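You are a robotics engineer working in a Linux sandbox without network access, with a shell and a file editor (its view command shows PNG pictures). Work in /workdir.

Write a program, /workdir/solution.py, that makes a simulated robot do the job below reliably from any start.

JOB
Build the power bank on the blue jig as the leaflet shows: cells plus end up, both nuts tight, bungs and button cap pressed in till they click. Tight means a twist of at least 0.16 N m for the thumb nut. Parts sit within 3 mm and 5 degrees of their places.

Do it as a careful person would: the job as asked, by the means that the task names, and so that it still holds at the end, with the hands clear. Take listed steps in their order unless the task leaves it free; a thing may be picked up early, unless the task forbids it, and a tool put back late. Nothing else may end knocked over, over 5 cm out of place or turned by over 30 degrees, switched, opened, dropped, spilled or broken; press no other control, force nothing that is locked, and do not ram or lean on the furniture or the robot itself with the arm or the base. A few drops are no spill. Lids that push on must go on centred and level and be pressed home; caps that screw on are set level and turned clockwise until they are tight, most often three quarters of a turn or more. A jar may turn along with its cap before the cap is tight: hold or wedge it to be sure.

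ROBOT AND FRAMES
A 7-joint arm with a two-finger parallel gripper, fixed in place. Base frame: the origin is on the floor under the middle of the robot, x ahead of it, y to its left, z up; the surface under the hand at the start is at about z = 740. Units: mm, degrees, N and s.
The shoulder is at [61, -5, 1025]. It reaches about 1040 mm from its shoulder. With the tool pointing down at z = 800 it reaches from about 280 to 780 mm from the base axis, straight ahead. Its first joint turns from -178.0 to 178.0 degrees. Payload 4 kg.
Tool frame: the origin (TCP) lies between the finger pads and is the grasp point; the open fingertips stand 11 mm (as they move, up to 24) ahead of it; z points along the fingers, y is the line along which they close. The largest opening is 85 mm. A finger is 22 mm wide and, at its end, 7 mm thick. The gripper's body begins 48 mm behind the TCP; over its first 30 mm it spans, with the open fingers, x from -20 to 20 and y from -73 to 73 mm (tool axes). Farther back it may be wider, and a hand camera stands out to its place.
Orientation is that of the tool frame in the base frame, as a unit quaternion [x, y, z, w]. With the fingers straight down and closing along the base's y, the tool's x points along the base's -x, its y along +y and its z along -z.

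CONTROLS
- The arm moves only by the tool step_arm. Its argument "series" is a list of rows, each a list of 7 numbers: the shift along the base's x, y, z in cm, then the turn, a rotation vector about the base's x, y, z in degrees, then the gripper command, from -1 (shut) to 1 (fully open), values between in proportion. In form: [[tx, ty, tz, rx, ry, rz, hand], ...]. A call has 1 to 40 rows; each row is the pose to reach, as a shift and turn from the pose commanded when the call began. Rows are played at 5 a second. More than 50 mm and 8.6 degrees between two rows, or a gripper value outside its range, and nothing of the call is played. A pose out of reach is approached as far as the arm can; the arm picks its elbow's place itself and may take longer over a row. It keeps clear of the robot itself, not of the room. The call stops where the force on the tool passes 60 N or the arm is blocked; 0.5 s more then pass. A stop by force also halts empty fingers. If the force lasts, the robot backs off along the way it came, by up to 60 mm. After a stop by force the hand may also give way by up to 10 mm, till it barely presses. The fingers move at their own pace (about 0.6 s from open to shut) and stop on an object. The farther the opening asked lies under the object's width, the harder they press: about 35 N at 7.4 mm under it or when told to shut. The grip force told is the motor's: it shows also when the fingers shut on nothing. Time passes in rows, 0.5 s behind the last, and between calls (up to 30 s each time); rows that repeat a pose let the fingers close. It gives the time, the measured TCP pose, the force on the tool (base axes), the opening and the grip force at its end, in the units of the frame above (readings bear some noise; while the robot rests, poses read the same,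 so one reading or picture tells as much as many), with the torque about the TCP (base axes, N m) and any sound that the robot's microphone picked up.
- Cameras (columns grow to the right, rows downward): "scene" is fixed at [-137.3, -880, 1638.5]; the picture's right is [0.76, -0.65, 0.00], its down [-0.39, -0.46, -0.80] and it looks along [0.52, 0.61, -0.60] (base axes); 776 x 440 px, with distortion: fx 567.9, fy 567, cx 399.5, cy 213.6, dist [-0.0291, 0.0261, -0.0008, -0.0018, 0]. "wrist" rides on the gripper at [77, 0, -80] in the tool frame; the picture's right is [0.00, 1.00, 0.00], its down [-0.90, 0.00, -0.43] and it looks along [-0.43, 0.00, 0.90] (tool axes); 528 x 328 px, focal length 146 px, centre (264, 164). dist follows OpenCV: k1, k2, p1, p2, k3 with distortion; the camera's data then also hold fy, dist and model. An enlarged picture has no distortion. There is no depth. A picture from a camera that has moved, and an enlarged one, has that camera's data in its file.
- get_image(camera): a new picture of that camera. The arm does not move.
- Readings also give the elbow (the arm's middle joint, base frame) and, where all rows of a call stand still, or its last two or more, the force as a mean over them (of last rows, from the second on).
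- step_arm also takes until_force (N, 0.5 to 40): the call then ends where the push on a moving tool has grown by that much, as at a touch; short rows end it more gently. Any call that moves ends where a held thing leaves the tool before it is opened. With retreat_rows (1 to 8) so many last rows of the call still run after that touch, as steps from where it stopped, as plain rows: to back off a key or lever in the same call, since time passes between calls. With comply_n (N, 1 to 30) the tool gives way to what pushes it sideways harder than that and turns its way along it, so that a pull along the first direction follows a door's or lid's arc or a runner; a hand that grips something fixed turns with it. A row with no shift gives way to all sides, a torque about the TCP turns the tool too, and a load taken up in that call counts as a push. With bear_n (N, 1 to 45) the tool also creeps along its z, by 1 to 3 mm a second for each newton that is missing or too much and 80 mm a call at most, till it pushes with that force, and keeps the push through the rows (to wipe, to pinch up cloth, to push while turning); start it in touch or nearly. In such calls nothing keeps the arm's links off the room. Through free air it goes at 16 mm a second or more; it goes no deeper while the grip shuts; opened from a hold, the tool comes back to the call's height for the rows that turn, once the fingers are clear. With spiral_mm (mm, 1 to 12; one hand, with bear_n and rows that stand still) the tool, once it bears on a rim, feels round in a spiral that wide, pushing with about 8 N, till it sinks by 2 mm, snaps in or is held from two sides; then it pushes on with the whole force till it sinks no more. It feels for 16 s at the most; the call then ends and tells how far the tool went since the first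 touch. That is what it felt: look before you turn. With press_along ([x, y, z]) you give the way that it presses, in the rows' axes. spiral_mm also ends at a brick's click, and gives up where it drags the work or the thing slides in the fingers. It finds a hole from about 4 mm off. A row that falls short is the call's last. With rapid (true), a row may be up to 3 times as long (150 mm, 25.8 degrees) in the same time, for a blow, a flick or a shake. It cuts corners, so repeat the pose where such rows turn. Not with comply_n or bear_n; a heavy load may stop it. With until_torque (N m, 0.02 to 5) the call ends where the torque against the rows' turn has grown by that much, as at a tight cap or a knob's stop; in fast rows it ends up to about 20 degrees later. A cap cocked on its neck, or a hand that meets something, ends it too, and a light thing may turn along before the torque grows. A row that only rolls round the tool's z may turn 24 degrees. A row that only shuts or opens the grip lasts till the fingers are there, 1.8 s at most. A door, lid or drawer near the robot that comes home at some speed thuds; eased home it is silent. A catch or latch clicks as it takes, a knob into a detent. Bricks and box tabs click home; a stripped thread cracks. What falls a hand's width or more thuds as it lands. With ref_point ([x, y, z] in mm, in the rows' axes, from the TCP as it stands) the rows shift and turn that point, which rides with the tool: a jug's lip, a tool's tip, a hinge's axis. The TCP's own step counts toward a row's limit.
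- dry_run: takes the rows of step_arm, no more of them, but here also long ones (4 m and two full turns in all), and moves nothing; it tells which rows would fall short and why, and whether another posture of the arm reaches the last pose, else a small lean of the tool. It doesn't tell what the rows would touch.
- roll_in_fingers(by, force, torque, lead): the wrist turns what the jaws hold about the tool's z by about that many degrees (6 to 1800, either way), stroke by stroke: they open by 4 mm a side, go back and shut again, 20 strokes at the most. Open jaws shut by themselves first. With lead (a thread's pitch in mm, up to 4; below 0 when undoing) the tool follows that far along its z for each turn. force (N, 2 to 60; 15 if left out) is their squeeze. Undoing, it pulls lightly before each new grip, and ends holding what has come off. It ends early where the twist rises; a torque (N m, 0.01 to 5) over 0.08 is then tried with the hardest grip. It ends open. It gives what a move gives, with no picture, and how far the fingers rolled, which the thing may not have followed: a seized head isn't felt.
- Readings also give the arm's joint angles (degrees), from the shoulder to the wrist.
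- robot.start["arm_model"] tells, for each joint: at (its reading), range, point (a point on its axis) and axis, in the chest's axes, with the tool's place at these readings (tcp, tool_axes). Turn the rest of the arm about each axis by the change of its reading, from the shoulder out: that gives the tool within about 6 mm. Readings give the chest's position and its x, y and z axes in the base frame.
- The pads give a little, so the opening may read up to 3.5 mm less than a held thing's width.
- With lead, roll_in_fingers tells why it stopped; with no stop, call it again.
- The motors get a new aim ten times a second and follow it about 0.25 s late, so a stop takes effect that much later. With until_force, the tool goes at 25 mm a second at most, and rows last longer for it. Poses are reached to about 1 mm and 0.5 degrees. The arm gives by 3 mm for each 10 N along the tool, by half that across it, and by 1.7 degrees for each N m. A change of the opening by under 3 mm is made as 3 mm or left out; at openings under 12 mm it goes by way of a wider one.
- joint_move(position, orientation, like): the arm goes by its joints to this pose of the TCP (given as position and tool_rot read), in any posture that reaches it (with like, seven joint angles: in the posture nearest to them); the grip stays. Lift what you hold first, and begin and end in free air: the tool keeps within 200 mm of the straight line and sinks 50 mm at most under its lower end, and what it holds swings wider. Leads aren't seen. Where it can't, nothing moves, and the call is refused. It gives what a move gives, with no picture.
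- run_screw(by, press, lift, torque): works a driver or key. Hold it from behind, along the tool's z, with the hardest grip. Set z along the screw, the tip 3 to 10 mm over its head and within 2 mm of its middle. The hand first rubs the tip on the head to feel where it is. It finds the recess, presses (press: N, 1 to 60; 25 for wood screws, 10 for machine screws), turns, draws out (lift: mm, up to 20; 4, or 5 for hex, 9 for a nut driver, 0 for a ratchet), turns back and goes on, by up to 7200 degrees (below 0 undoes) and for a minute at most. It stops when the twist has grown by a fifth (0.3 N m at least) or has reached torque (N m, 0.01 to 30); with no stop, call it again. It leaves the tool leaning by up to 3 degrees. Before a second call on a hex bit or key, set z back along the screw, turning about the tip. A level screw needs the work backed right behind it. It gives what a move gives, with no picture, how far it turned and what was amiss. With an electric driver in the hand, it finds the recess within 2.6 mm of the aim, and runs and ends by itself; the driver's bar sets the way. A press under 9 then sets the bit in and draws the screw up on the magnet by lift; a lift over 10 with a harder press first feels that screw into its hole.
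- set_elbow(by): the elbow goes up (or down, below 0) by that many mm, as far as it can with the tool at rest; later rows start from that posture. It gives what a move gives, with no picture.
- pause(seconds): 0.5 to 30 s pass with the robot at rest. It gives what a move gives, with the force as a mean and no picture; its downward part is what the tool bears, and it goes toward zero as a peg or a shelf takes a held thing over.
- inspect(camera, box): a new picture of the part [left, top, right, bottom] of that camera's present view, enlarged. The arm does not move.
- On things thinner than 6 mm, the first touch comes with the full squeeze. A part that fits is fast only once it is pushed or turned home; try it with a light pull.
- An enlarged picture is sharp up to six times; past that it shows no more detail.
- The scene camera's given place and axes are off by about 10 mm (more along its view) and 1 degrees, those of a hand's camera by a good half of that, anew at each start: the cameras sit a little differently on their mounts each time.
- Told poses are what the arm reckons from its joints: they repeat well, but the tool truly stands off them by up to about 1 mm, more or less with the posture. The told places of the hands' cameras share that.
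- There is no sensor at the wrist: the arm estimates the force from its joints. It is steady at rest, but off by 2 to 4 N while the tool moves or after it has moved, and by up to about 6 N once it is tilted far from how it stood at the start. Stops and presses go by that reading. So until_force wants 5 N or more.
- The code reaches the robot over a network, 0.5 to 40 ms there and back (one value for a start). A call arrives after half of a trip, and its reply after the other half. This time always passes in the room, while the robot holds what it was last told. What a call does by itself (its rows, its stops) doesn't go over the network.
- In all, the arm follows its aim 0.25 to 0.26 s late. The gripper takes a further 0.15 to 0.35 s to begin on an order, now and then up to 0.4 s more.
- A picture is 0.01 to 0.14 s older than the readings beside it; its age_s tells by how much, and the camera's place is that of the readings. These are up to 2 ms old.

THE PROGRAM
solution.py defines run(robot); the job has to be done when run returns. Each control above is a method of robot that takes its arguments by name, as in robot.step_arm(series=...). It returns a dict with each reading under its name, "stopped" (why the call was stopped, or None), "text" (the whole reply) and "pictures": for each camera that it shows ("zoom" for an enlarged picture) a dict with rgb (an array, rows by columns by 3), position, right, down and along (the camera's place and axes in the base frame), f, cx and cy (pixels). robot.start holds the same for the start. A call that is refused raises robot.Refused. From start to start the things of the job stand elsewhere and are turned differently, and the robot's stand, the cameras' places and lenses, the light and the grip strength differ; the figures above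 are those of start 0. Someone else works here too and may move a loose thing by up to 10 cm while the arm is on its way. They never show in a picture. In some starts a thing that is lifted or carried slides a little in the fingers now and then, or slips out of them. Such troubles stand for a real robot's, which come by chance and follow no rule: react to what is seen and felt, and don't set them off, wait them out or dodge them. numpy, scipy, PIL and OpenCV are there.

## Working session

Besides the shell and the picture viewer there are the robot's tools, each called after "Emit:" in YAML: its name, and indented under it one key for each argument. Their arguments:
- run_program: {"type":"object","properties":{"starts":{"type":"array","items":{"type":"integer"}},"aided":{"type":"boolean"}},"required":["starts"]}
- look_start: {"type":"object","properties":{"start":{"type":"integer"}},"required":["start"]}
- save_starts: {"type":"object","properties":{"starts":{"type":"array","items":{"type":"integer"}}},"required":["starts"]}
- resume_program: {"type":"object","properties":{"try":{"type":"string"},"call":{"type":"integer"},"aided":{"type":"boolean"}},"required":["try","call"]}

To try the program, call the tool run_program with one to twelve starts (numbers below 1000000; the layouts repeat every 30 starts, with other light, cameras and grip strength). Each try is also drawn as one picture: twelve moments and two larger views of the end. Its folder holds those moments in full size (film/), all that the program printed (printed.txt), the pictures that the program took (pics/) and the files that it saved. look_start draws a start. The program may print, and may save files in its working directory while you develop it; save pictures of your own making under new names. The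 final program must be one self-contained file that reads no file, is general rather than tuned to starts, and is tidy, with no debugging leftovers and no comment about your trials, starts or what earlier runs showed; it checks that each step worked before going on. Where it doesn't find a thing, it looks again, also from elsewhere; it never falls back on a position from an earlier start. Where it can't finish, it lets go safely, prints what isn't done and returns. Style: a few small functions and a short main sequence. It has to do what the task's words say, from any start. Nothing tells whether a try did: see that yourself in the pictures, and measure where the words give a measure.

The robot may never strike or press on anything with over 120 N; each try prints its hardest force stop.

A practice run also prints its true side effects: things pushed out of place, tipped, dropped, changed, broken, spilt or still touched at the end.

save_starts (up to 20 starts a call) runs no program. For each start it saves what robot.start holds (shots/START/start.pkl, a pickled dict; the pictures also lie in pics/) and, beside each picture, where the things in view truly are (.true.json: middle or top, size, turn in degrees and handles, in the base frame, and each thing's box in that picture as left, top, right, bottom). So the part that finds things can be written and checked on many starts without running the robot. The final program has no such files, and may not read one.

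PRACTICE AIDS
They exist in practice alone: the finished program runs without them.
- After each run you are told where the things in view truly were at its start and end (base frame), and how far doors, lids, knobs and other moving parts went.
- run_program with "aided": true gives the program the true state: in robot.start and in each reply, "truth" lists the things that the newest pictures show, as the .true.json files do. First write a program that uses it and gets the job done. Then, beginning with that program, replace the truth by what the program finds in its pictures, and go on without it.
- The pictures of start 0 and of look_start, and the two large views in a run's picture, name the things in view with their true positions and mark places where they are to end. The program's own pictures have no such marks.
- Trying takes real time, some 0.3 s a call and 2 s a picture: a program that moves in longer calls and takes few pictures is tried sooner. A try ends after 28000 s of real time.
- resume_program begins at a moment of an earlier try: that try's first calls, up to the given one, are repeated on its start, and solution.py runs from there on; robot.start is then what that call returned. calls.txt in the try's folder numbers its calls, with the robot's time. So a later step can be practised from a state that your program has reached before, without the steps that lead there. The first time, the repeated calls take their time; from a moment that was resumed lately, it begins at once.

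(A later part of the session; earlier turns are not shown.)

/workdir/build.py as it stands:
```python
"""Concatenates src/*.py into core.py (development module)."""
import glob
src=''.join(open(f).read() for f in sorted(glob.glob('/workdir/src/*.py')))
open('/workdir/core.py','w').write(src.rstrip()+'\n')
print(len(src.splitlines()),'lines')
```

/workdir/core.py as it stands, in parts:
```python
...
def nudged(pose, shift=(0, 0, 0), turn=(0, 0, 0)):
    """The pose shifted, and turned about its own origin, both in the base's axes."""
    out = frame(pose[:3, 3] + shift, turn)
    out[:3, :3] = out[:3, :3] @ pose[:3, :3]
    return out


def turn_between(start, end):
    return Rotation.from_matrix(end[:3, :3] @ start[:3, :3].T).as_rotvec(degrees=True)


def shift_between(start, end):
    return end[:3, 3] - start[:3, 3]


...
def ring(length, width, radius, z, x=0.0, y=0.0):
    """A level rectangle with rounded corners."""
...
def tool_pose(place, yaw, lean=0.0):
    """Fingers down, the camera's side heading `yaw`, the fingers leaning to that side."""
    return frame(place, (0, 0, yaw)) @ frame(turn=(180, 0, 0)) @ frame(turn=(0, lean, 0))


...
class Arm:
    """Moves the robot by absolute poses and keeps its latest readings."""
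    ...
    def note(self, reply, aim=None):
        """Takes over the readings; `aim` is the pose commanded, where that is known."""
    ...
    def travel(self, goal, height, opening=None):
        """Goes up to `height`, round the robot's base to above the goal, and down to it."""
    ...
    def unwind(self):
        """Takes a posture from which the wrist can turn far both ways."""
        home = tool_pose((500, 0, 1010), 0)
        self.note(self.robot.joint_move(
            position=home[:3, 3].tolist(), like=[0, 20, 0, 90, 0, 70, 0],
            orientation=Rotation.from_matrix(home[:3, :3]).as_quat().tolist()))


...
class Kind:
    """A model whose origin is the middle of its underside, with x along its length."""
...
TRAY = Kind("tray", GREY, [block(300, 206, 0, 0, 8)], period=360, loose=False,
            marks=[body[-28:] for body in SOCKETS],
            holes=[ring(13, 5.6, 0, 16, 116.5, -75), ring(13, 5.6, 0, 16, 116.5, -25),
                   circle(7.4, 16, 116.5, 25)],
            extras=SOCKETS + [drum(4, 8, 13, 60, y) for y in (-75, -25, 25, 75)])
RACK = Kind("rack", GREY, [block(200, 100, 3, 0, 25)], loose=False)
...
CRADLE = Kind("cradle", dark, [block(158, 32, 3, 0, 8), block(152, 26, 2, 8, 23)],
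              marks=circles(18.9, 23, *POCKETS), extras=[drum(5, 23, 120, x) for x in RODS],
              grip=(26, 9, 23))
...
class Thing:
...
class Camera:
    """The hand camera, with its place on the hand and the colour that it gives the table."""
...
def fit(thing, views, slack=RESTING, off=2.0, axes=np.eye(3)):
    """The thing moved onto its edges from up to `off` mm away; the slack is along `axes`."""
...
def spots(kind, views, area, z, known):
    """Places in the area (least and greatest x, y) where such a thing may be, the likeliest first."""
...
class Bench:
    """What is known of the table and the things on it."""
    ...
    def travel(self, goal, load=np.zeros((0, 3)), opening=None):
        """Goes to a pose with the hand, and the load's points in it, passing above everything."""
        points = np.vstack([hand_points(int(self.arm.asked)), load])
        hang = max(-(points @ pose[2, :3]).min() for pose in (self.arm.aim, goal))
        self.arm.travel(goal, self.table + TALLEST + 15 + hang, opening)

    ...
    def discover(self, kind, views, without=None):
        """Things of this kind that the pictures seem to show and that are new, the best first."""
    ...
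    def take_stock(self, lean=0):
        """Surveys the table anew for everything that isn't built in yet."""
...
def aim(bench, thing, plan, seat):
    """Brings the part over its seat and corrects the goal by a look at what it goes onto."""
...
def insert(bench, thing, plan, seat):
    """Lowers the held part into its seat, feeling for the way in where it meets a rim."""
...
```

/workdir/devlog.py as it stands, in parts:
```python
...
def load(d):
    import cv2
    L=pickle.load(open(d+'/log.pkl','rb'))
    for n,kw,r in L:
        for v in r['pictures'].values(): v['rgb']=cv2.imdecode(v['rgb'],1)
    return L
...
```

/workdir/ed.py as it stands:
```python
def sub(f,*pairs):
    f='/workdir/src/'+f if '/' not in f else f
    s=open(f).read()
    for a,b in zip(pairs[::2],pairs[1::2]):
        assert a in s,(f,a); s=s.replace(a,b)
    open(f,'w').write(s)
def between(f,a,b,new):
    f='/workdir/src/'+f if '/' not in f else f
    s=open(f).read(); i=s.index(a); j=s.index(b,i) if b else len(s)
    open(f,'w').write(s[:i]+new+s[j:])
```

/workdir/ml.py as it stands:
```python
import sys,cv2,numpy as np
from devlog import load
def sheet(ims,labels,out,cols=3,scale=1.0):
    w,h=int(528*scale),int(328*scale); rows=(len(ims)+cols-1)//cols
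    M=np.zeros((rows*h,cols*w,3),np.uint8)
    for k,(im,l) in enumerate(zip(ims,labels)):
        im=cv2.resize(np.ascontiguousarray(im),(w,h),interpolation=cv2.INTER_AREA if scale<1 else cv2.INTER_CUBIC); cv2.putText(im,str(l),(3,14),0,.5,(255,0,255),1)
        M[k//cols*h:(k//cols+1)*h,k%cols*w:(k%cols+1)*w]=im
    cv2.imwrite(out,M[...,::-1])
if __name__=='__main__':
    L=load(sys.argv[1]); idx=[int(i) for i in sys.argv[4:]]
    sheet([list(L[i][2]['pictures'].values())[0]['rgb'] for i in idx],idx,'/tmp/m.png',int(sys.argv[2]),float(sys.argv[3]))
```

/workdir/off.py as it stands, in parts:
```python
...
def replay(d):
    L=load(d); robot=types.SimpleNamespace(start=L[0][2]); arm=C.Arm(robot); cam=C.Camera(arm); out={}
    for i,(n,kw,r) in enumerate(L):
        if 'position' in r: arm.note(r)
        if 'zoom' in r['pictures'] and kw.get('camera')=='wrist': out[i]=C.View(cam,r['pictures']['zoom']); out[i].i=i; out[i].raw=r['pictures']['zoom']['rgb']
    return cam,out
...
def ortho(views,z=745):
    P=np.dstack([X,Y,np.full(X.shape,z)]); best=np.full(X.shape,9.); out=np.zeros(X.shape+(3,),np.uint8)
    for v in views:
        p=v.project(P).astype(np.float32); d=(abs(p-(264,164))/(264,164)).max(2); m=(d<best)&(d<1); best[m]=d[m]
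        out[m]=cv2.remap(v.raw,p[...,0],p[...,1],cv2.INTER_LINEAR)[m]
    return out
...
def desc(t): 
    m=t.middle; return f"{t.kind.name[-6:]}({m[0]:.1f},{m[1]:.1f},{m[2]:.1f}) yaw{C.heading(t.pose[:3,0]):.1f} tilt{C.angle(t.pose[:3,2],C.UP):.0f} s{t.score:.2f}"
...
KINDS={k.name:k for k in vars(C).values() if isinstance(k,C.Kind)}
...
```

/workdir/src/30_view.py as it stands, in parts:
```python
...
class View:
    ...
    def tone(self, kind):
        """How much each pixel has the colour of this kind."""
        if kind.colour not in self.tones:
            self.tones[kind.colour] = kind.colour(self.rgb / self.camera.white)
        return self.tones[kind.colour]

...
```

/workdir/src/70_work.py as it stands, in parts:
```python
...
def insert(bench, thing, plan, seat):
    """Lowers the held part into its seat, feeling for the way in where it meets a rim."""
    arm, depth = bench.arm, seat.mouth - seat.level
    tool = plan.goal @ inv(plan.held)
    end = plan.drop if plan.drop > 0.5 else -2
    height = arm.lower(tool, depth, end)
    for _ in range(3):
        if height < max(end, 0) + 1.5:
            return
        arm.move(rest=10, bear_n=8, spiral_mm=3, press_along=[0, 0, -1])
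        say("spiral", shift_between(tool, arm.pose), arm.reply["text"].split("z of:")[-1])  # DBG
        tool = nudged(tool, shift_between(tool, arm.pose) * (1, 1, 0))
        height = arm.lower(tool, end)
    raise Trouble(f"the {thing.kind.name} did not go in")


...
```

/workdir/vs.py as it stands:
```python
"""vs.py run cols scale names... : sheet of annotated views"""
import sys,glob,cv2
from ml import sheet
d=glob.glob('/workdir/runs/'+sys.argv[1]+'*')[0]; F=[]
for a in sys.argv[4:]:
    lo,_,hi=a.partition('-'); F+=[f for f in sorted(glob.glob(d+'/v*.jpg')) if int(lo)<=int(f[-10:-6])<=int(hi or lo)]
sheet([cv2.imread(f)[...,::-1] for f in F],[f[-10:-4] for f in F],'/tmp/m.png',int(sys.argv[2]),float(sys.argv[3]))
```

View /tmp/m.png

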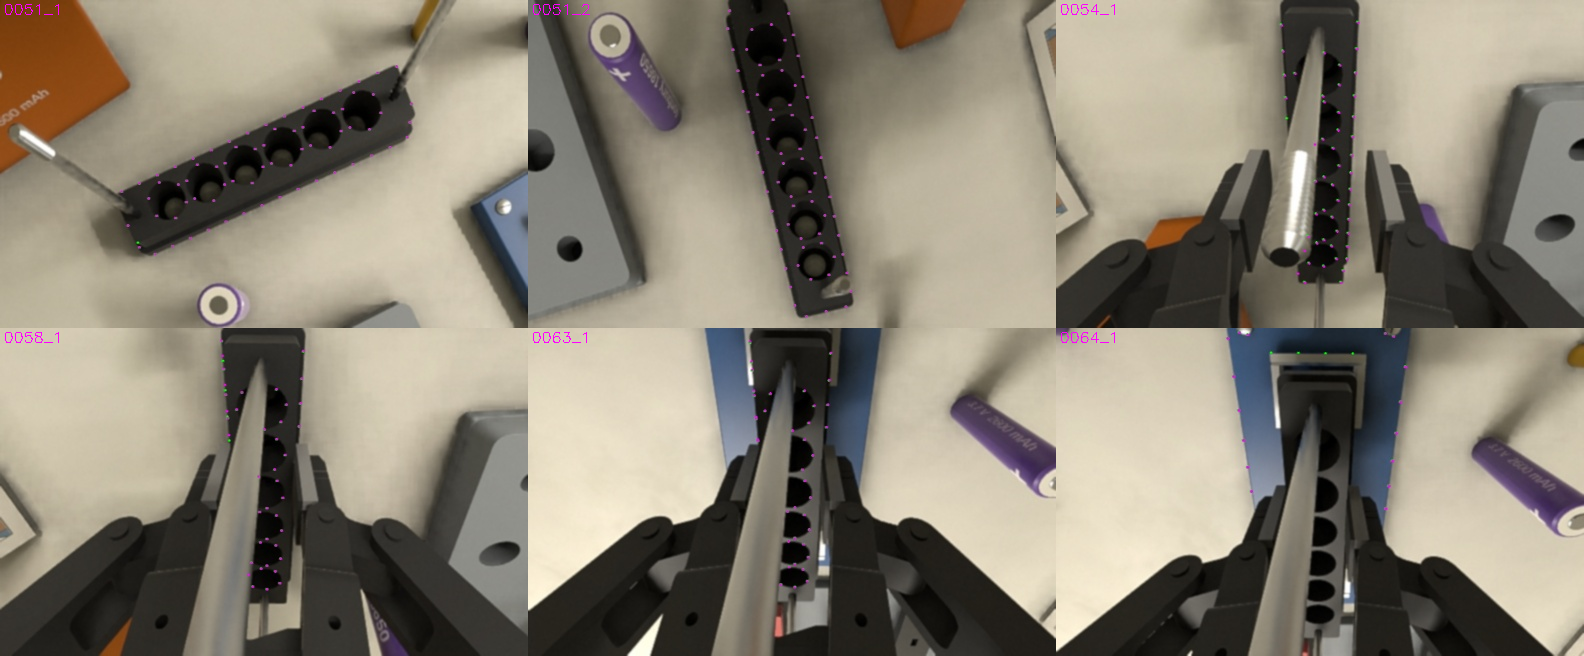

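```bash
cd /workdir && cat >> off.py <<'EOF'
def bench_at(run,n=None):
    """The bench as at a checkpoint, and all views of the run by call number."""
    import pickle
    d=glob.glob('/workdir/runs/'+run+'*')[0]; cam,V=replay(d); D=pickle.load(open(d+'/checkpoints.pkl','rb')); S=D[n or min(D)]
    b=C.Bench(cam.arm); b.camera=cam; b.things=[C.Thing(KINDS[k],p,s,z) for k,p,s,z in S['things']]; b.jig=b.things[0]
    b.table,b.area,cam.mount,cam.white=S['table'],S['area'],S['mount'],S['white']
    return b,V
EOF
cat > /tmp/t.py <<'EOF'
import sys; sys.path.insert(0,'/workdir')
from off import *
from core import *
b,V=bench_at('014_start0'); vs=[v for i,v in V.items() if 16<i<=46]; print(len(vs),b.camera.white)
b.things=b.things[:2]
for k in (TRAY,RACK):
    print([desc(t) for t in b.discover(k,vs)], list(islice(spots(k,vs,b.area,747,b.things),4)))
o=ortho(vs); cv2.imwrite('/tmp/m.png',o[...,::-1])
EOF
rm -f /tmp/m.png; python /tmp/t.py
```

```text
15 [207.8208  199.26016 176.56168]
['tray(509.7,-360.6,743.5 y90.6 t0.0 s0.12)', 'tray(486.0,-666.0,743.4 y-166.6 t0.0 s0.07)', 'tray(140.9,-672.8,743.4 y148.4 t0.0 s0.05)', 'tray(254.9,-474.0,743.4 y154.2 t0.0 s0.05)'] [array([ 201.1304472 , -610.65358711,  747.        ]), array([ 429.1304472 , -608.65358711,  747.        ]), array([ 311.1304472 , -410.65358711,  747.        ]), array([ 539.1304472 , -408.65358711,  747.        ])]
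['rack(518.7,-561.0,751.9 y0.3 t0.0 s0.12)', 'rack(400.7,-566.7,751.9 y6.0 t0.0 s0.08)', 'rack(205.1,-514.4,751.9 y90.9 t0.0 s0.08)'] [array([ 237.1304472 , -610.65358711,  747.        ]), array([ 391.1304472 , -608.65358711,  747.        ]), array([ 201.1304472 , -460.65358711,  747.        ]), array([ 355.1304472 , -458.65358711,  747.        ])]
```

View /tmp/m.png

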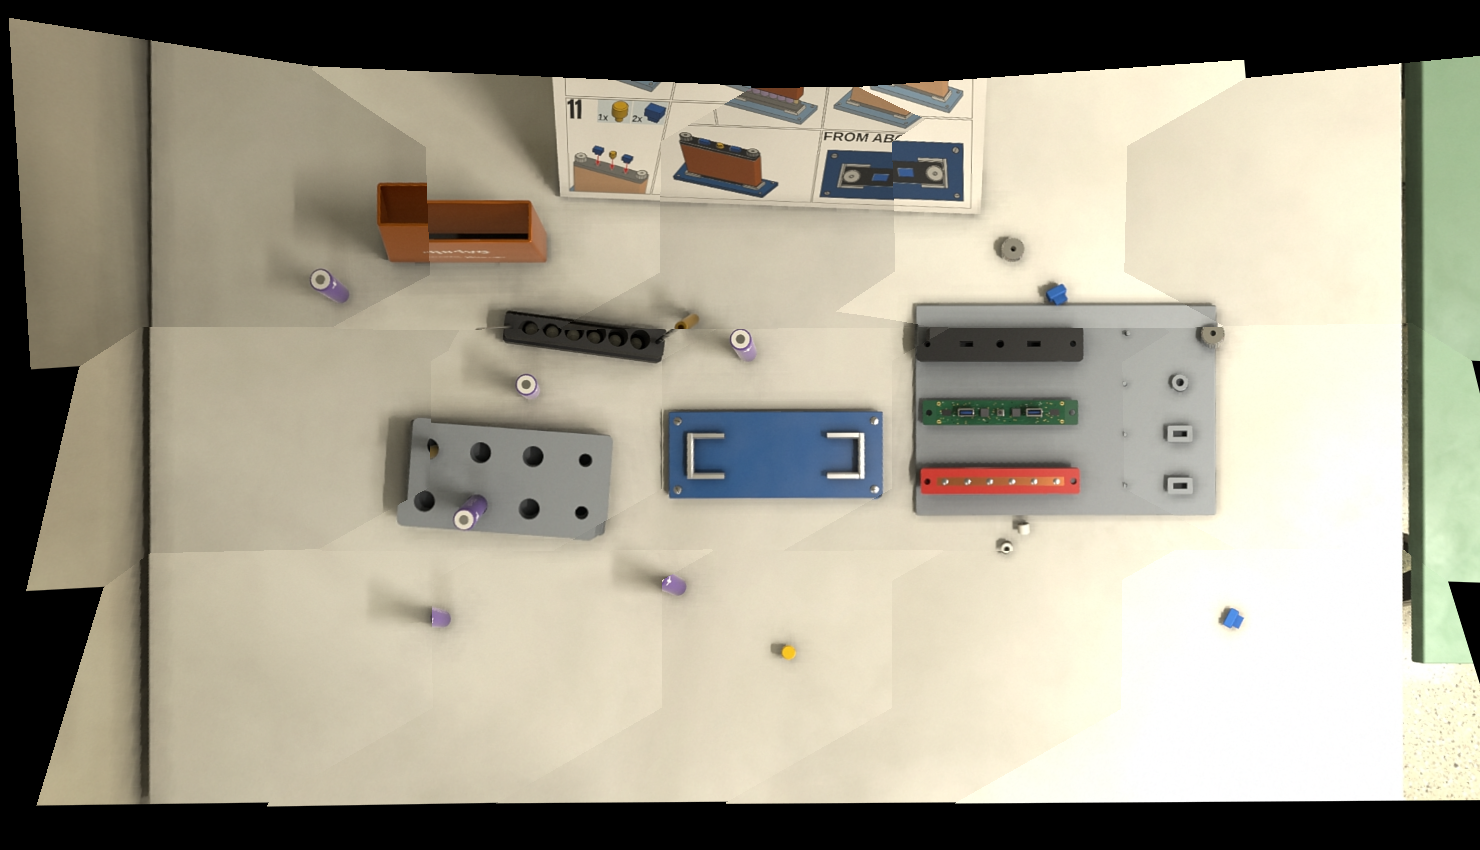

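```bash
cd /workdir && cat > /tmp/e.py <<'EOF'
from ed import *
sub('30_view.py','''            self.tones[kind.colour] = kind.colour(self.rgb / self.camera.white)''',
'''            blown = ((self.rgb.max(2) > 245) & (self.rgb.min(2) > 185))[..., None]
            self.tones[kind.colour] = kind.colour(np.where(blown, 1.3, self.rgb / self.camera.white))''')
EOF
python /tmp/e.py; python build.py; cat > /tmp/t.py <<'EOF'
import sys; sys.path.insert(0,'/workdir')
from off import *
from core import *
import time
b,V=bench_at('014_start0'); vs=[v for i,v in V.items() if 16<i<=46]; cr=[t for t in b.things if t.kind is CRADLE][0]
b.things=b.things[:1]; b.survey=lambda lean:vs; t0=time.time(); b.take_stock(); print(time.time()-t0)
ex=[v for i,v in V.items() if 46<i<=51]
mk=Kind('pockets',None,[ring(1,1,0,23)],marks=CRADLE.marks); bd=Kind('body',dark,CRADLE.bodies)
for k in (mk,bd,CRADLE):
    for views in (ex,ex[:1],ex[1:],[V[54]],[V[58]]):
        f=fit(fit(Thing(k,cr.pose),views,(5,5,5,.01,.01,2)),views,(5,5,5,.01,.01,2),1); print(k.name,f.pose[:3,3].round(2),round(f.score,2))
EOF
python /tmp/t.py
```

```text
1184 lines
[0] stock jig(546.1,4.3,745.4 y90.1 t0.0 s0.73) leaflet(814.0,-109.6,781.4 y87.9 t2.6 s0.46) tray(591.1,-285.4,742.8 y-90.1 t0.2 s0.46) rack(523.2,273.4,751.3 y85.7 t0.4 s0.46) sleeve(755.1,312.9,785.6 y90.0 t0.1 s0.62) bar(522.3,-220.4,760.2 y89.9 t0.2 s0.65) board(587.8,-220.3,756.7 y89.8 t0.1 s0.58) cradle(663.7,197.0,752.8 y82.3 t0.1 s0.79) lid(652.9,-220.3,759.9 y90.0 t0.1 s0.51) cell(610.5,250.1,771.8 y-1.3 t0.0 s0.67) cell(648.6,33.3,771.8 y4.1 t0.0 s0.66) cell(706.8,441.3,772.6 y-4.0 t0.3 s0.61) cell(382.5,339.9,772.1 y-4.2 t0.0 s0.59) cell(414.7,104.2,772.5 y4.6 t0.1 s0.58) cell(500.1,300.1,780.4 y8.6 t0.1 s0.53) pillar(680.8,88.1,763.5 y2.2 t0.3 s0.67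) pillar(550.6,343.6,771.4 y3.7 t0.1 s0.57) bung(380.5,-454.1,745.2 y152.8 t89.9 s0.68) bung(704.2,-275.6,746.5 y113.6 t90.0 s0.47) cap(348.1,-7.6,748.0 y-6.0 t0.1 s0.53) nut(750.5,-232.2,746.2 y3.3 t0.1 s0.62) nut(661.9,-432.2,753.9 y-0.1 t0.1 s0.50) spacer(452.8,-226.0,744.8 y0.5 t0.0 s0.51) spacer(470.7,-243.7,745.9 y90.7 t90.1 s0.31)
29.001174211502075
pockets [663.97 196.85 740.69] 0.77
pockets [663.8  197.07 741.37] 0.81
pockets [663.9  196.62 741.1 ] 0.74
pockets [663.53 196.39 741.91] 0.5
pockets [663.34 196.7  741.72] 0.47
body [663.93 196.65 740.66] 0.75
body [663.74 197.16 741.38] 0.6
body [663.9  196.54 741.33] 0.57
body [663.49 196.17 742.06] 0.44
body [663.43 197.16 742.13] 0.28
cradle [663.94 196.83 740.75] 0.77
cradle [663.77 197.06 741.35] 0.78
cradle [663.9  196.52 741.35] 0.72
cradle [663.52 196.3  742.03] 0.52
cradle [663.34 196.61 741.8 ] 0.5
```

```bash
cd /workdir && cat > /tmp/e.py <<'EOF'
from ed import *
sub('70_work.py','if height < max(end, 0) + 1.5:','if height < max(end, 0) + 3:')
EOF
python /tmp/e.py; python build.py
```

```text
1184 lines
```

Emit:
run_program:
  starts: [0]

```text
start 0: the program ran to its end; ended at 317 s after 145 calls; force stops 0; side effects: pb cell1 is still touched; picture: runs/015_start0/film.png
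truly, at the start (base frame, mm): cell cradle middle [664.0, 197.0, 800.0], turned 82.0 degrees; round cell middle [382.0, 340.0, 772.0], turned -86.0 degrees; round cell middle [500.0, 301.0, 780.0], turned -44.0 degrees; round cell middle [415.0, 104.0, 772.0], turned -63.0 degrees; round cell middle [707.0, 442.0, 772.0], turned 127.0 degrees; round cell middle [611.0, 250.0, 772.0], turned 109.0 degrees; round cell middle [648.0, 33.0, 772.0], turned 83.0 degrees; brass pillar middle [681.0, 88.0, 763.0], turned -151.0 degrees; nylon spacer middle [453.0, -226.0, 744.0], turned 102.0 degrees; brass pillar middle [550.0, 344.0, 771.0], turned 15.0 degrees; nylon spacer middle [473.0, -243.0, 746.0], turned -87.0 degrees; contact bar middle [523.0, -220.0, 760.0], turned -90.0 degrees; booster board middle [588.0, -220.0, 762.0], turned -90.0 degrees; case sleeve middle [755.0, 313.0, 785.0], turned -90.0 degrees; port lid middle [653.0, -220.0, 760.0], turned -90.0 degrees; thumb nut middle [750.0, -232.0, 746.0], turned 7.0 degrees
truly, at the end (base frame, mm): cell cradle middle [546.0, 5.0, 812.0], turned -90.0 degrees; round cell middle [546.0, -26.0, 789.0], turned 163.0 degrees; round cell middle [551.0, -3.0, 908.0], turned -152.0 degrees; round cell middle [546.0, -47.0, 789.0], turned -170.0 degrees; round cell middle [707.0, 442.0, 772.0], turned 127.0 degrees; round cell middle [611.0, 250.0, 772.0], turned 109.0 degrees; round cell middle [648.0, 33.0, 772.0], turned 83.0 degrees; brass pillar middle [681.0, 88.0, 763.0], turned -151.0 degrees; nylon spacer middle [453.0, -226.0, 744.0], turned 102.0 degrees; brass pillar middle [550.0, 344.0, 771.0], turned 15.0 degrees; nylon spacer middle [473.0, -243.0, 746.0], turned -87.0 degrees; contact bar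 middle [523.0, -220.0, 760.0], turned -90.0 degrees; booster board middle [588.0, -220.0, 762.0], turned -90.0 degrees; case sleeve middle [755.0, 313.0, 785.0], turned -90.0 degrees; port lid middle [653.0, -220.0, 760.0], turned -90.0 degrees; thumb nut middle [750.0, -232.0, 746.0], turned 7.0 degrees
Not done: the cell did not go in
real time 332 calls 146 pics 52
```

```bash
cd /workdir && tail -n +8 runs/015_start0/trace.txt | grep -v '^chest'; rm -f /tmp/m.png; python vs.py 015_start0 4 0.75 69-200
```

```text
[54] hover cradle(663.7,197.1,752.5 y82.3 t0.1 s0.68) [-0.37, 0.21, 0.14]
[56] lower [0] end [0.47, 0.38, -0.35] False [0.7, -0.1, 0.8] [0.0, 0.09, 0.13] 36.8
[57] grip 26.0 35.0 [0.4, -0.7, 1.0]
[58] held 0.7 score 0.75 shift [0.41, 0.16, -0.45] turn [0.12, -0.15, -0.33] 26.0
[63] held 3 score 0.76 shift [0.35, 0.12, -0.32] turn [0.04, 0.07, 0.05] 26.0
[64] guide jig(546.3,4.3,745.4 y90.1 t0.0 s0.67) [0.1, -0.08, 0.03] [-0.0, 0.0, 0.05]
[66] lower [9, -2] end [0.19, 0.52, 2.23] True [-0.4, 0.4, 1.4] [-0.06, 0.08, 0.14] 26.0
[69] seated cradle(546.3,4.7,765.2 y90.3 t0.2 s0.57) [0.14, 0.32, 2.27]
[76] cradle cradle(546.3,4.4,764.5 y90.4 t0.0 s0.79) [0.04, -0.1, 13.61, 1.0]
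[76] checkpoint 76
[76] ===== cell -52.5
[82] examine cell(414.9,104.0,772.2 y5.8 t0.1 s0.62) cell(415.0,103.8,772.4 y3.0 t0.1 s0.65) cell(415.0,103.8,772.4 y4.8 t0.1 s0.65)
[82] plan 0.33 18.3 [11, 11] drop 0 tool z [-0.0, -0.0, -1.0] [-0.0, -0.0, -1.0] held [0.0, -0.0, 72.51]
[84] hover cell(414.8,103.8,772.3 y2.5 t0.3 s0.63) [-0.26, -0.04, -0.12]
[86] lower [0] end [-0.03, 1.03, 0.42] False [-0.1, 0.3, 0.3] [-0.1, -0.08, 0.12] 29.6
[87] grip 18.0 34.7 [-0.1, 0.2, 0.3]
[88] held 0.7 score 0.33 shift [0.04, 0.15, -0.38] turn [-0.22, -0.69, 0.0] 18.0
[92] held 3 score 0.59 shift [-0.02, 0.36, 0.71] turn [-0.62, 0.59, -0.01] 18.0
[93] guide cradle(545.9,4.6,764.6 y90.4 t0.0 s0.52) [-0.41, 0.16, 0.1] [0.01, 0.0, -0.06]
[95] lower [19, -2] end [-0.42, 0.15, -0.46] False [0.4, -0.3, 3.5] [0.05, 0.09, 0.23] 18.0
[98] seated cell(546.1,-48.3,789.5 y90.5 t0.5 s0.73) [-0.51, -0.15, -0.04]
[98] checkpoint 98
[98] ===== cell -31.5
[104] examine cell(382.6,339.8,772.2 y2.9 t0.0 s0.61) cell(382.5,339.9,772.4 y-4.4 t0.1 s0.63) cell(382.5,339.9,772.4 y-12.0 t0.1 s0.63)
[104] plan 0.32 18.3 [11, 11] drop 0 tool z [-0.0, -0.0, -1.0] [-0.0, -0.0, -1.0] held [0.0, -0.0, 72.51]
[106] hover cell(382.4,339.8,772.3 y-4.5 t0.2 s0.59) [-0.15, -0.13, -0.14]
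[108] lower [0] end [0.32, 0.21, -0.07] False [-0.3, 1.0, -0.4] [-0.24, -0.05, 0.25] 30.0
[109] grip 18.0 25.3 [-0.4, 1.0, -0.1]
[110] held 0.7 score 0.45 shift [-0.41, 0.12, 0.12] turn [0.37, -0.31, 0.01] 18.0
[114] held 3 score 0.53 shift [0.56, -0.09, -0.16] turn [0.22, 0.57, -0.02] 18.0
[115] guide cradle(545.9,3.7,764.5 y90.3 t0.0 s0.22) [-0.33, -0.7, 0.0] [-0.0, -0.0, -0.09]
[117] lower [19, -2] end [-0.26, 0.42, -0.3] False [-1.3, -0.6, 2.5] [0.17, -0.05, 0.08] 18.0
[120] seated cell(546.2,-27.3,789.4 y90.5 t0.6 s0.71) [-0.3, -0.18, -0.16]
[120] checkpoint 120
[120] ===== cell -10.5
[125] examine cell(500.3,300.3,780.5 y3.8 t0.1 s0.57) cell(500.2,300.4,780.6 y-6.5 t0.0 s0.64) cell(500.2,300.4,780.6 y-7.4 t0.0 s0.64)
[125] plan 0.32 18.3 [11, 11] drop 0 tool z [-0.0, -0.0, -1.0] [-0.0, -0.0, -1.0] held [0.0, -0.0, 72.51]
[127] hover cell(500.5,300.6,780.4 y-6.7 t0.1 s0.62) [0.31, 0.2, -0.12]
[129] lower [0] end [0.45, 0.08, -0.15] False [-0.5, 0.4, 1.1] [0.05, -0.13, 0.14] 28.8
[130] grip 18.0 24.5 [-0.5, 0.4, 1.3]
[131] held 0.7 score 0.48 shift [-0.27, 0.2, 0.05] turn [0.2, 0.47, 0.01] 18.0
[135] held 3 score 0.54 shift [0.47, 0.01, -0.39] turn [0.07, 0.21, -0.01] 18.0
[136] guide cradle(546.0,4.9,764.5 y90.4 t0.0 s0.22) [-0.23, 0.46, 0.02] [0.0, 0.0, 0.0]
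[138] lower [19, -2] end [0.51, -0.5, 18.89] True [-1.0, 0.5, 0.5] [0.01, -0.05, 0.16] 18.0
[139] spiral [2.31, 1.8, 16.99]  [150.0, -300.0]
the tool went since the first touch: [1.8, 2.1, -1.8]
[140] lower [-2] end [0.5, -0.2, 16.79] True [-0.6, -0.2, -0.1] [0.04, 0.15, -0.05] 18.0
[141] spiral [1.7, 1.3, 15.39]  [150.0, -300.0]
the tool went since the first touch: [1.1, 1.7, -1.2]
[142] lower [-2] end [0.9, -0.5, 15.39] True [-1.5, -1.6, 1.0] [-0.02, -0.09, -0.05] 18.0
[143] spiral [0.8, -2.1, 14.29]  [150.0, -300.0]
the tool went since the first touch: [0.1, -3.0, -1.0]
[144] lower [-2] end [0.3, 0.4, 14.39] True [-0.6, 1.0, 0.9] [-0.17, 0.04, 0.06] 18.0
```

View /tmp/m.png

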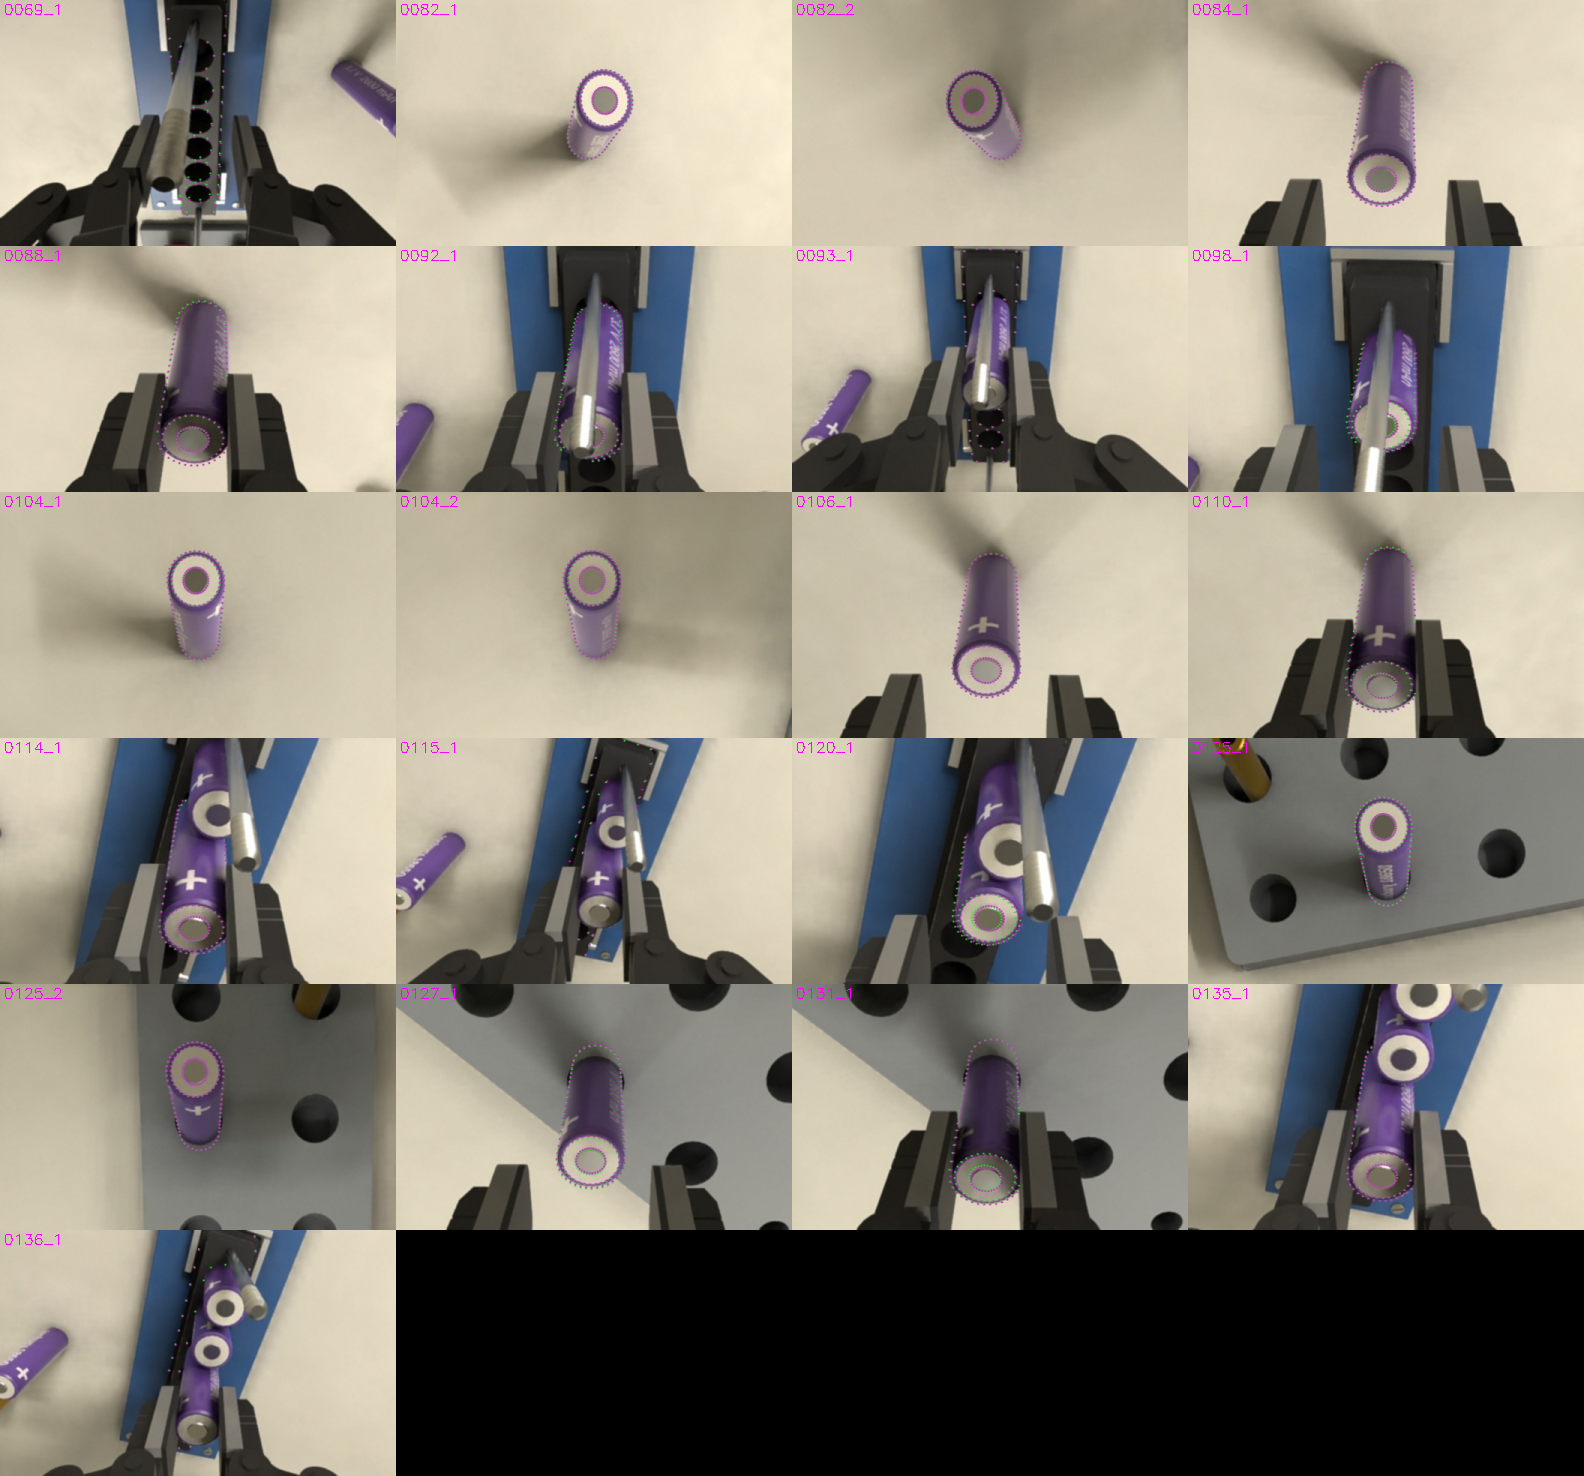

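```bash
cd /workdir && cp solution.py dev_solution.py && cat > solution.py <<'EOF'
import sys
sys.path.insert(0,'/workdir')
from core import *
def run(robot):
    arm=Arm(robot); arm.unwind()
    T=tool_pose((546,0,930),90); arm.travel(T,930)
    cmd=arm.aim.copy()
    def go(label,d,rows=1,rest=1,**kw):
        nonlocal cmd
        d=np.array(d,float)
        S=[[*(d*(k+1)/rows/10),0,0,0,1] for k in range(rows)]; S+=S[-1:]*rest
        r=robot.step_arm(series=S,**kw); arm.note(r); cmd=nudged(cmd,d)
        print(label,shift_between(cmd,arm.pose).round(1).tolist(),turn_between(cmd,arm.pose).round(2).tolist(),r['wrist_force'])
    for k in range(3): go('still',(0,0,0))
    for k in range(8): go('x+.3',(.3,0,0))
    for k in range(6): go('x-.3',(-.3,0,0))
    for k in range(6): go('z-1',(0,0,-1))
    for k in range(6): go('z-3f',(0,0,-3),3,until_force=6)
    for k in range(6): go('z+-3',(0,0,3*(-1)**k),1,3)
    for k in range(6): go('z+-30',(0,0,30*(-1)**k),3,3)
EOF
```

```text
(no output)
```

Emit:
run_program:
  starts: [0]

```text
start 0: the program ran to its end; ended at 60 s after 43 calls; force stops 0; side effects: none; picture: runs/016_start0/film.png
truly, at the start (base frame, mm): cell cradle middle [664.0, 197.0, 800.0], turned 82.0 degrees; round cell middle [382.0, 340.0, 772.0], turned -86.0 degrees; round cell middle [500.0, 301.0, 780.0], turned -44.0 degrees; round cell middle [415.0, 104.0, 772.0], turned -63.0 degrees; round cell middle [707.0, 442.0, 772.0], turned 127.0 degrees; round cell middle [611.0, 250.0, 772.0], turned 109.0 degrees; round cell middle [648.0, 33.0, 772.0], turned 83.0 degrees; brass pillar middle [681.0, 88.0, 763.0], turned -151.0 degrees; nylon spacer middle [453.0, -226.0, 744.0], turned 102.0 degrees; brass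 pillar middle [550.0, 344.0, 771.0], turned 15.0 degrees; nylon spacer middle [473.0, -243.0, 746.0], turned -87.0 degrees; contact bar middle [523.0, -220.0, 760.0], turned -90.0 degrees; booster board middle [588.0, -220.0, 762.0], turned -90.0 degrees; case sleeve middle [755.0, 313.0, 785.0], turned -90.0 degrees; port lid middle [653.0, -220.0, 760.0], turned -90.0 degrees; thumb nut middle [750.0, -232.0, 746.0], turned 7.0 degrees
truly, at the end (base frame, mm): cell cradle middle [664.0, 197.0, 800.0], turned 82.0 degrees; round cell middle [382.0, 340.0, 772.0], turned -86.0 degrees; round cell middle [500.0, 301.0, 780.0], turned -44.0 degrees; round cell middle [415.0, 104.0, 772.0], turned -63.0 degrees; round cell middle [707.0, 442.0, 772.0], turned 127.0 degrees; round cell middle [611.0, 250.0, 772.0], turned 109.0 degrees; round cell middle [648.0, 33.0, 772.0], turned 83.0 degrees; brass pillar middle [681.0, 88.0, 763.0], turned -151.0 degrees; nylon spacer middle [453.0, -226.0, 744.0], turned 102.0 degrees; brass pillar middle [550.0, 344.0, 771.0], turned 15.0 degrees; nylon spacer middle [473.0, -243.0, 746.0], turned -87.0 degrees; contact bar middle [523.0, -220.0, 760.0], turned -90.0 degrees; booster board middle [588.0, -220.0, 762.0], turned -90.0 degrees; case sleeve middle [755.0, 313.0, 785.0], turned -90.0 degrees; port lid middle [653.0, -220.0, 760.0], turned -90.0 degrees; thumb nut middle [750.0, -232.0, 746.0], turned 7.0 degrees
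still [0.0, 0.0, 0.2] [-0.0, 0.0, -0.16] [-0.8, -0.2, 0.8]
still [0.0, 0.0, 0.2] [-0.0, 0.0, -0.16] [-0.8, -0.1, 0.7]
still [0.0, -0.1, 0.2] [-0.0, 0.0, -0.16] [-0.7, -0.2, 0.8]
x+.3 [0.5, -0.7, 0.2] [-0.0, 0.0, -0.16] [-0.7, 0.2, 0.3]
x+.3 [0.1, -0.7, 0.3] [-0.0, 0.0, -0.16] [-0.7, 0.2, 0.3]
x+.3 [-0.2, -0.7, 0.3] [-0.0, 0.0, -0.16] [-0.7, 0.2, 0.3]
x+.3 [-0.5, -0.7, 0.3] [-0.0, 0.0, -0.16] [-0.7, 0.2, 0.4]
x+.3 [-0.8, -0.7, 0.3] [-0.0, 0.0, -0.16] [-0.7, 0.2, 0.3]
x+.3 [0.1, -0.4, 0.0] [-0.0, 0.0, -0.16] [-1.3, 0.5, 0.9]
x+.3 [-0.1, -0.5, 0.1] [-0.0, 0.0, -0.16] [-1.3, 0.5, 0.9]
x+.3 [-0.4, -0.5, 0.1] [-0.0, 0.0, -0.16] [-1.2, 0.5, 1.0]
x-.3 [-0.1, -0.5, 0.1] [-0.0, 0.0, -0.16] [-1.2, 0.6, 0.9]
x-.3 [0.2, -0.5, 0.1] [-0.0, 0.0, -0.16] [-1.1, 0.5, 0.9]
x-.3 [0.5, -0.5, 0.1] [-0.0, 0.0, -0.16] [-1.2, 0.5, 0.9]
x-.3 [0.1, -0.6, -0.2] [-0.0, 0.0, -0.16] [-0.7, 0.1, 0.9]
x-.3 [0.4, -0.6, -0.3] [-0.0, 0.0, -0.16] [-0.7, 0.1, 0.8]
x-.3 [0.7, -0.6, -0.2] [-0.0, 0.0, -0.16] [-0.7, 0.2, 0.8]
z-1 [-0.1, -1.3, 0.0] [-0.0, 0.0, -0.16] [-0.5, 0.4, 1.0]
z-1 [0.0, -1.2, -0.4] [-0.0, 0.0, -0.16] [-0.5, 0.1, 1.3]
z-1 [0.0, -1.3, -0.3] [-0.0, 0.0, -0.16] [-0.6, 0.2, 0.8]
z-1 [0.4, -0.3, -0.6] [-0.0, 0.0, -0.16] [-0.4, -0.1, 0.9]
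z-1 [0.7, -0.3, -0.2] [-0.0, 0.0, -0.16] [-0.5, -0.8, 1.1]
z-1 [0.5, -0.5, -0.5] [-0.0, 0.0, -0.16] [-0.7, -0.7, 1.0]
z-3f [0.5, -0.4, -0.1] [-0.0, 0.0, -0.16] [-0.9, -0.3, 1.4]
z-3f [0.4, -0.7, -0.2] [-0.0, 0.0, -0.16] [-0.1, -0.3, 1.0]
z-3f [0.2, -0.5, -0.7] [-0.0, 0.0, -0.16] [-0.2, -0.7, 1.0]
z-3f [0.4, -0.7, 0.2] [-0.0, 0.0, -0.16] [-0.4, -0.3, 1.3]
z-3f [-0.1, 0.1, 0.1] [-0.0, 0.0, -0.16] [0.1, 0.4, 1.7]
z-3f [-0.4, -0.1, -0.5] [-0.0, 0.0, -0.16] [0.1, 0.2, 1.4]
z+-3 [0.4, -1.0, 0.0] [-0.0, 0.0, -0.16] [-1.0, 0.5, 0.9]
z+-3 [0.4, -0.8, -0.3] [-0.0, 0.0, -0.16] [-1.0, 0.0, 1.7]
z+-3 [0.2, -0.7, 0.1] [-0.0, 0.0, -0.16] [-0.3, -0.4, 1.1]
z+-3 [-0.4, -0.1, -0.2] [-0.0, 0.0, -0.16] [-0.4, -0.8, 0.7]
z+-3 [-0.1, -0.2, -0.3] [-0.0, 0.0, -0.16] [-0.4, 0.1, -0.5]
z+-3 [-0.1, -0.5, -0.4] [-0.0, 0.0, -0.16] [0.2, 0.2, -0.1]
z+-30 [0.2, -0.4, -0.3] [-0.0, 0.0, -0.16] [-0.4, 0.0, -0.6]
z+-30 [-0.3, -0.7, 0.2] [-0.0, 0.0, -0.16] [-0.9, 0.0, 1.1]
z+-30 [-0.4, -0.6, -0.1] [-0.0, 0.0, -0.16] [0.5, -0.2, -0.6]
z+-30 [-0.6, -1.0, -0.1] [-0.0, 0.0, -0.16] [-1.2, 0.6, 0.2]
z+-30 [-0.4, -0.1, -0.2] [-0.0, 0.0, -0.16] [-0.8, 0.1, -0.1]
z+-30 [0.0, -0.7, 0.0] [-0.0, 0.0, -0.16] [-0.6, 0.5, -0.1]
```

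```bash
cd /workdir && cat > solution.py <<'EOF'
import sys,pickle
sys.path.insert(0,'/workdir')
from core import *
def run(robot):
    arm=Arm(robot); arm.unwind(); cam=Camera(arm)
    T=tool_pose((546,-20,830),90); arm.travel(T,930)
    cmd=arm.aim.copy(); out=[]
    def go(label,d,rows=1,rest=1,**kw):
        nonlocal cmd
        d=np.array(d,float)
        S=[[*(d*(k+1)/rows/10),0,0,0,1] for k in range(rows)]; S+=S[-1:]*rest
        r=robot.step_arm(series=S,**kw); arm.note(r); cmd=nudged(cmd,d)
        p=robot.inspect(camera='wrist',box=[132,20,396,184])['pictures']['zoom']
        out.append((label,cmd,arm.pose,p))
    go('still',(0,0,0),1,3)
    for k in range(6): go('x+.3',(.3,0,0))
    for k in range(4): go('y-.4',(0,-.4,0))
    for k in range(4): go('z-1',(0,0,-1))
    for k in range(4): go('z-3f',(0,0,-3),3,until_force=6)
    for k in range(6): go('z+-30',(0,0,30*(-1)**k),3,1)
    pickle.dump(out,open('out.pkl','wb'))
EOF
```

```text
(no output)
```

Emit:
run_program:
  starts: [0]

```text
start 0: the program ran to its end; ended at 41 s after 52 calls; force stops 0; side effects: none; picture: runs/017_start0/film.png
truly, at the start (base frame, mm): cell cradle middle [664.0, 197.0, 800.0], turned 82.0 degrees; round cell middle [382.0, 340.0, 772.0], turned -86.0 degrees; round cell middle [500.0, 301.0, 780.0], turned -44.0 degrees; round cell middle [415.0, 104.0, 772.0], turned -63.0 degrees; round cell middle [707.0, 442.0, 772.0], turned 127.0 degrees; round cell middle [611.0, 250.0, 772.0], turned 109.0 degrees; round cell middle [648.0, 33.0, 772.0], turned 83.0 degrees; brass pillar middle [681.0, 88.0, 763.0], turned -151.0 degrees; nylon spacer middle [453.0, -226.0, 744.0], turned 102.0 degrees; brass pillar middle [550.0, 344.0, 771.0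], turned 15.0 degrees; nylon spacer middle [473.0, -243.0, 746.0], turned -87.0 degrees; contact bar middle [523.0, -220.0, 760.0], turned -90.0 degrees; booster board middle [588.0, -220.0, 762.0], turned -90.0 degrees; case sleeve middle [755.0, 313.0, 785.0], turned -90.0 degrees; port lid middle [653.0, -220.0, 760.0], turned -90.0 degrees; thumb nut middle [750.0, -232.0, 746.0], turned 7.0 degrees
truly, at the end (base frame, mm): cell cradle middle [664.0, 197.0, 800.0], turned 82.0 degrees; round cell middle [382.0, 340.0, 772.0], turned -86.0 degrees; round cell middle [500.0, 301.0, 780.0], turned -44.0 degrees; round cell middle [415.0, 104.0, 772.0], turned -63.0 degrees; round cell middle [707.0, 442.0, 772.0], turned 127.0 degrees; round cell middle [611.0, 250.0, 772.0], turned 109.0 degrees; round cell middle [648.0, 33.0, 772.0], turned 83.0 degrees; brass pillar middle [681.0, 88.0, 763.0], turned -151.0 degrees; nylon spacer middle [453.0, -226.0, 744.0], turned 102.0 degrees; brass pillar middle [550.0, 344.0, 771.0], turned 15.0 degrees; nylon spacer middle [473.0, -243.0, 746.0], turned -87.0 degrees; contact bar middle [523.0, -220.0, 760.0], turned -90.0 degrees; booster board middle [588.0, -220.0, 762.0], turned -90.0 degrees; case sleeve middle [755.0, 313.0, 785.0], turned -90.0 degrees; port lid middle [653.0, -220.0, 760.0], turned -90.0 degrees; thumb nut middle [750.0, -232.0, 746.0], turned 7.0 degrees
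```

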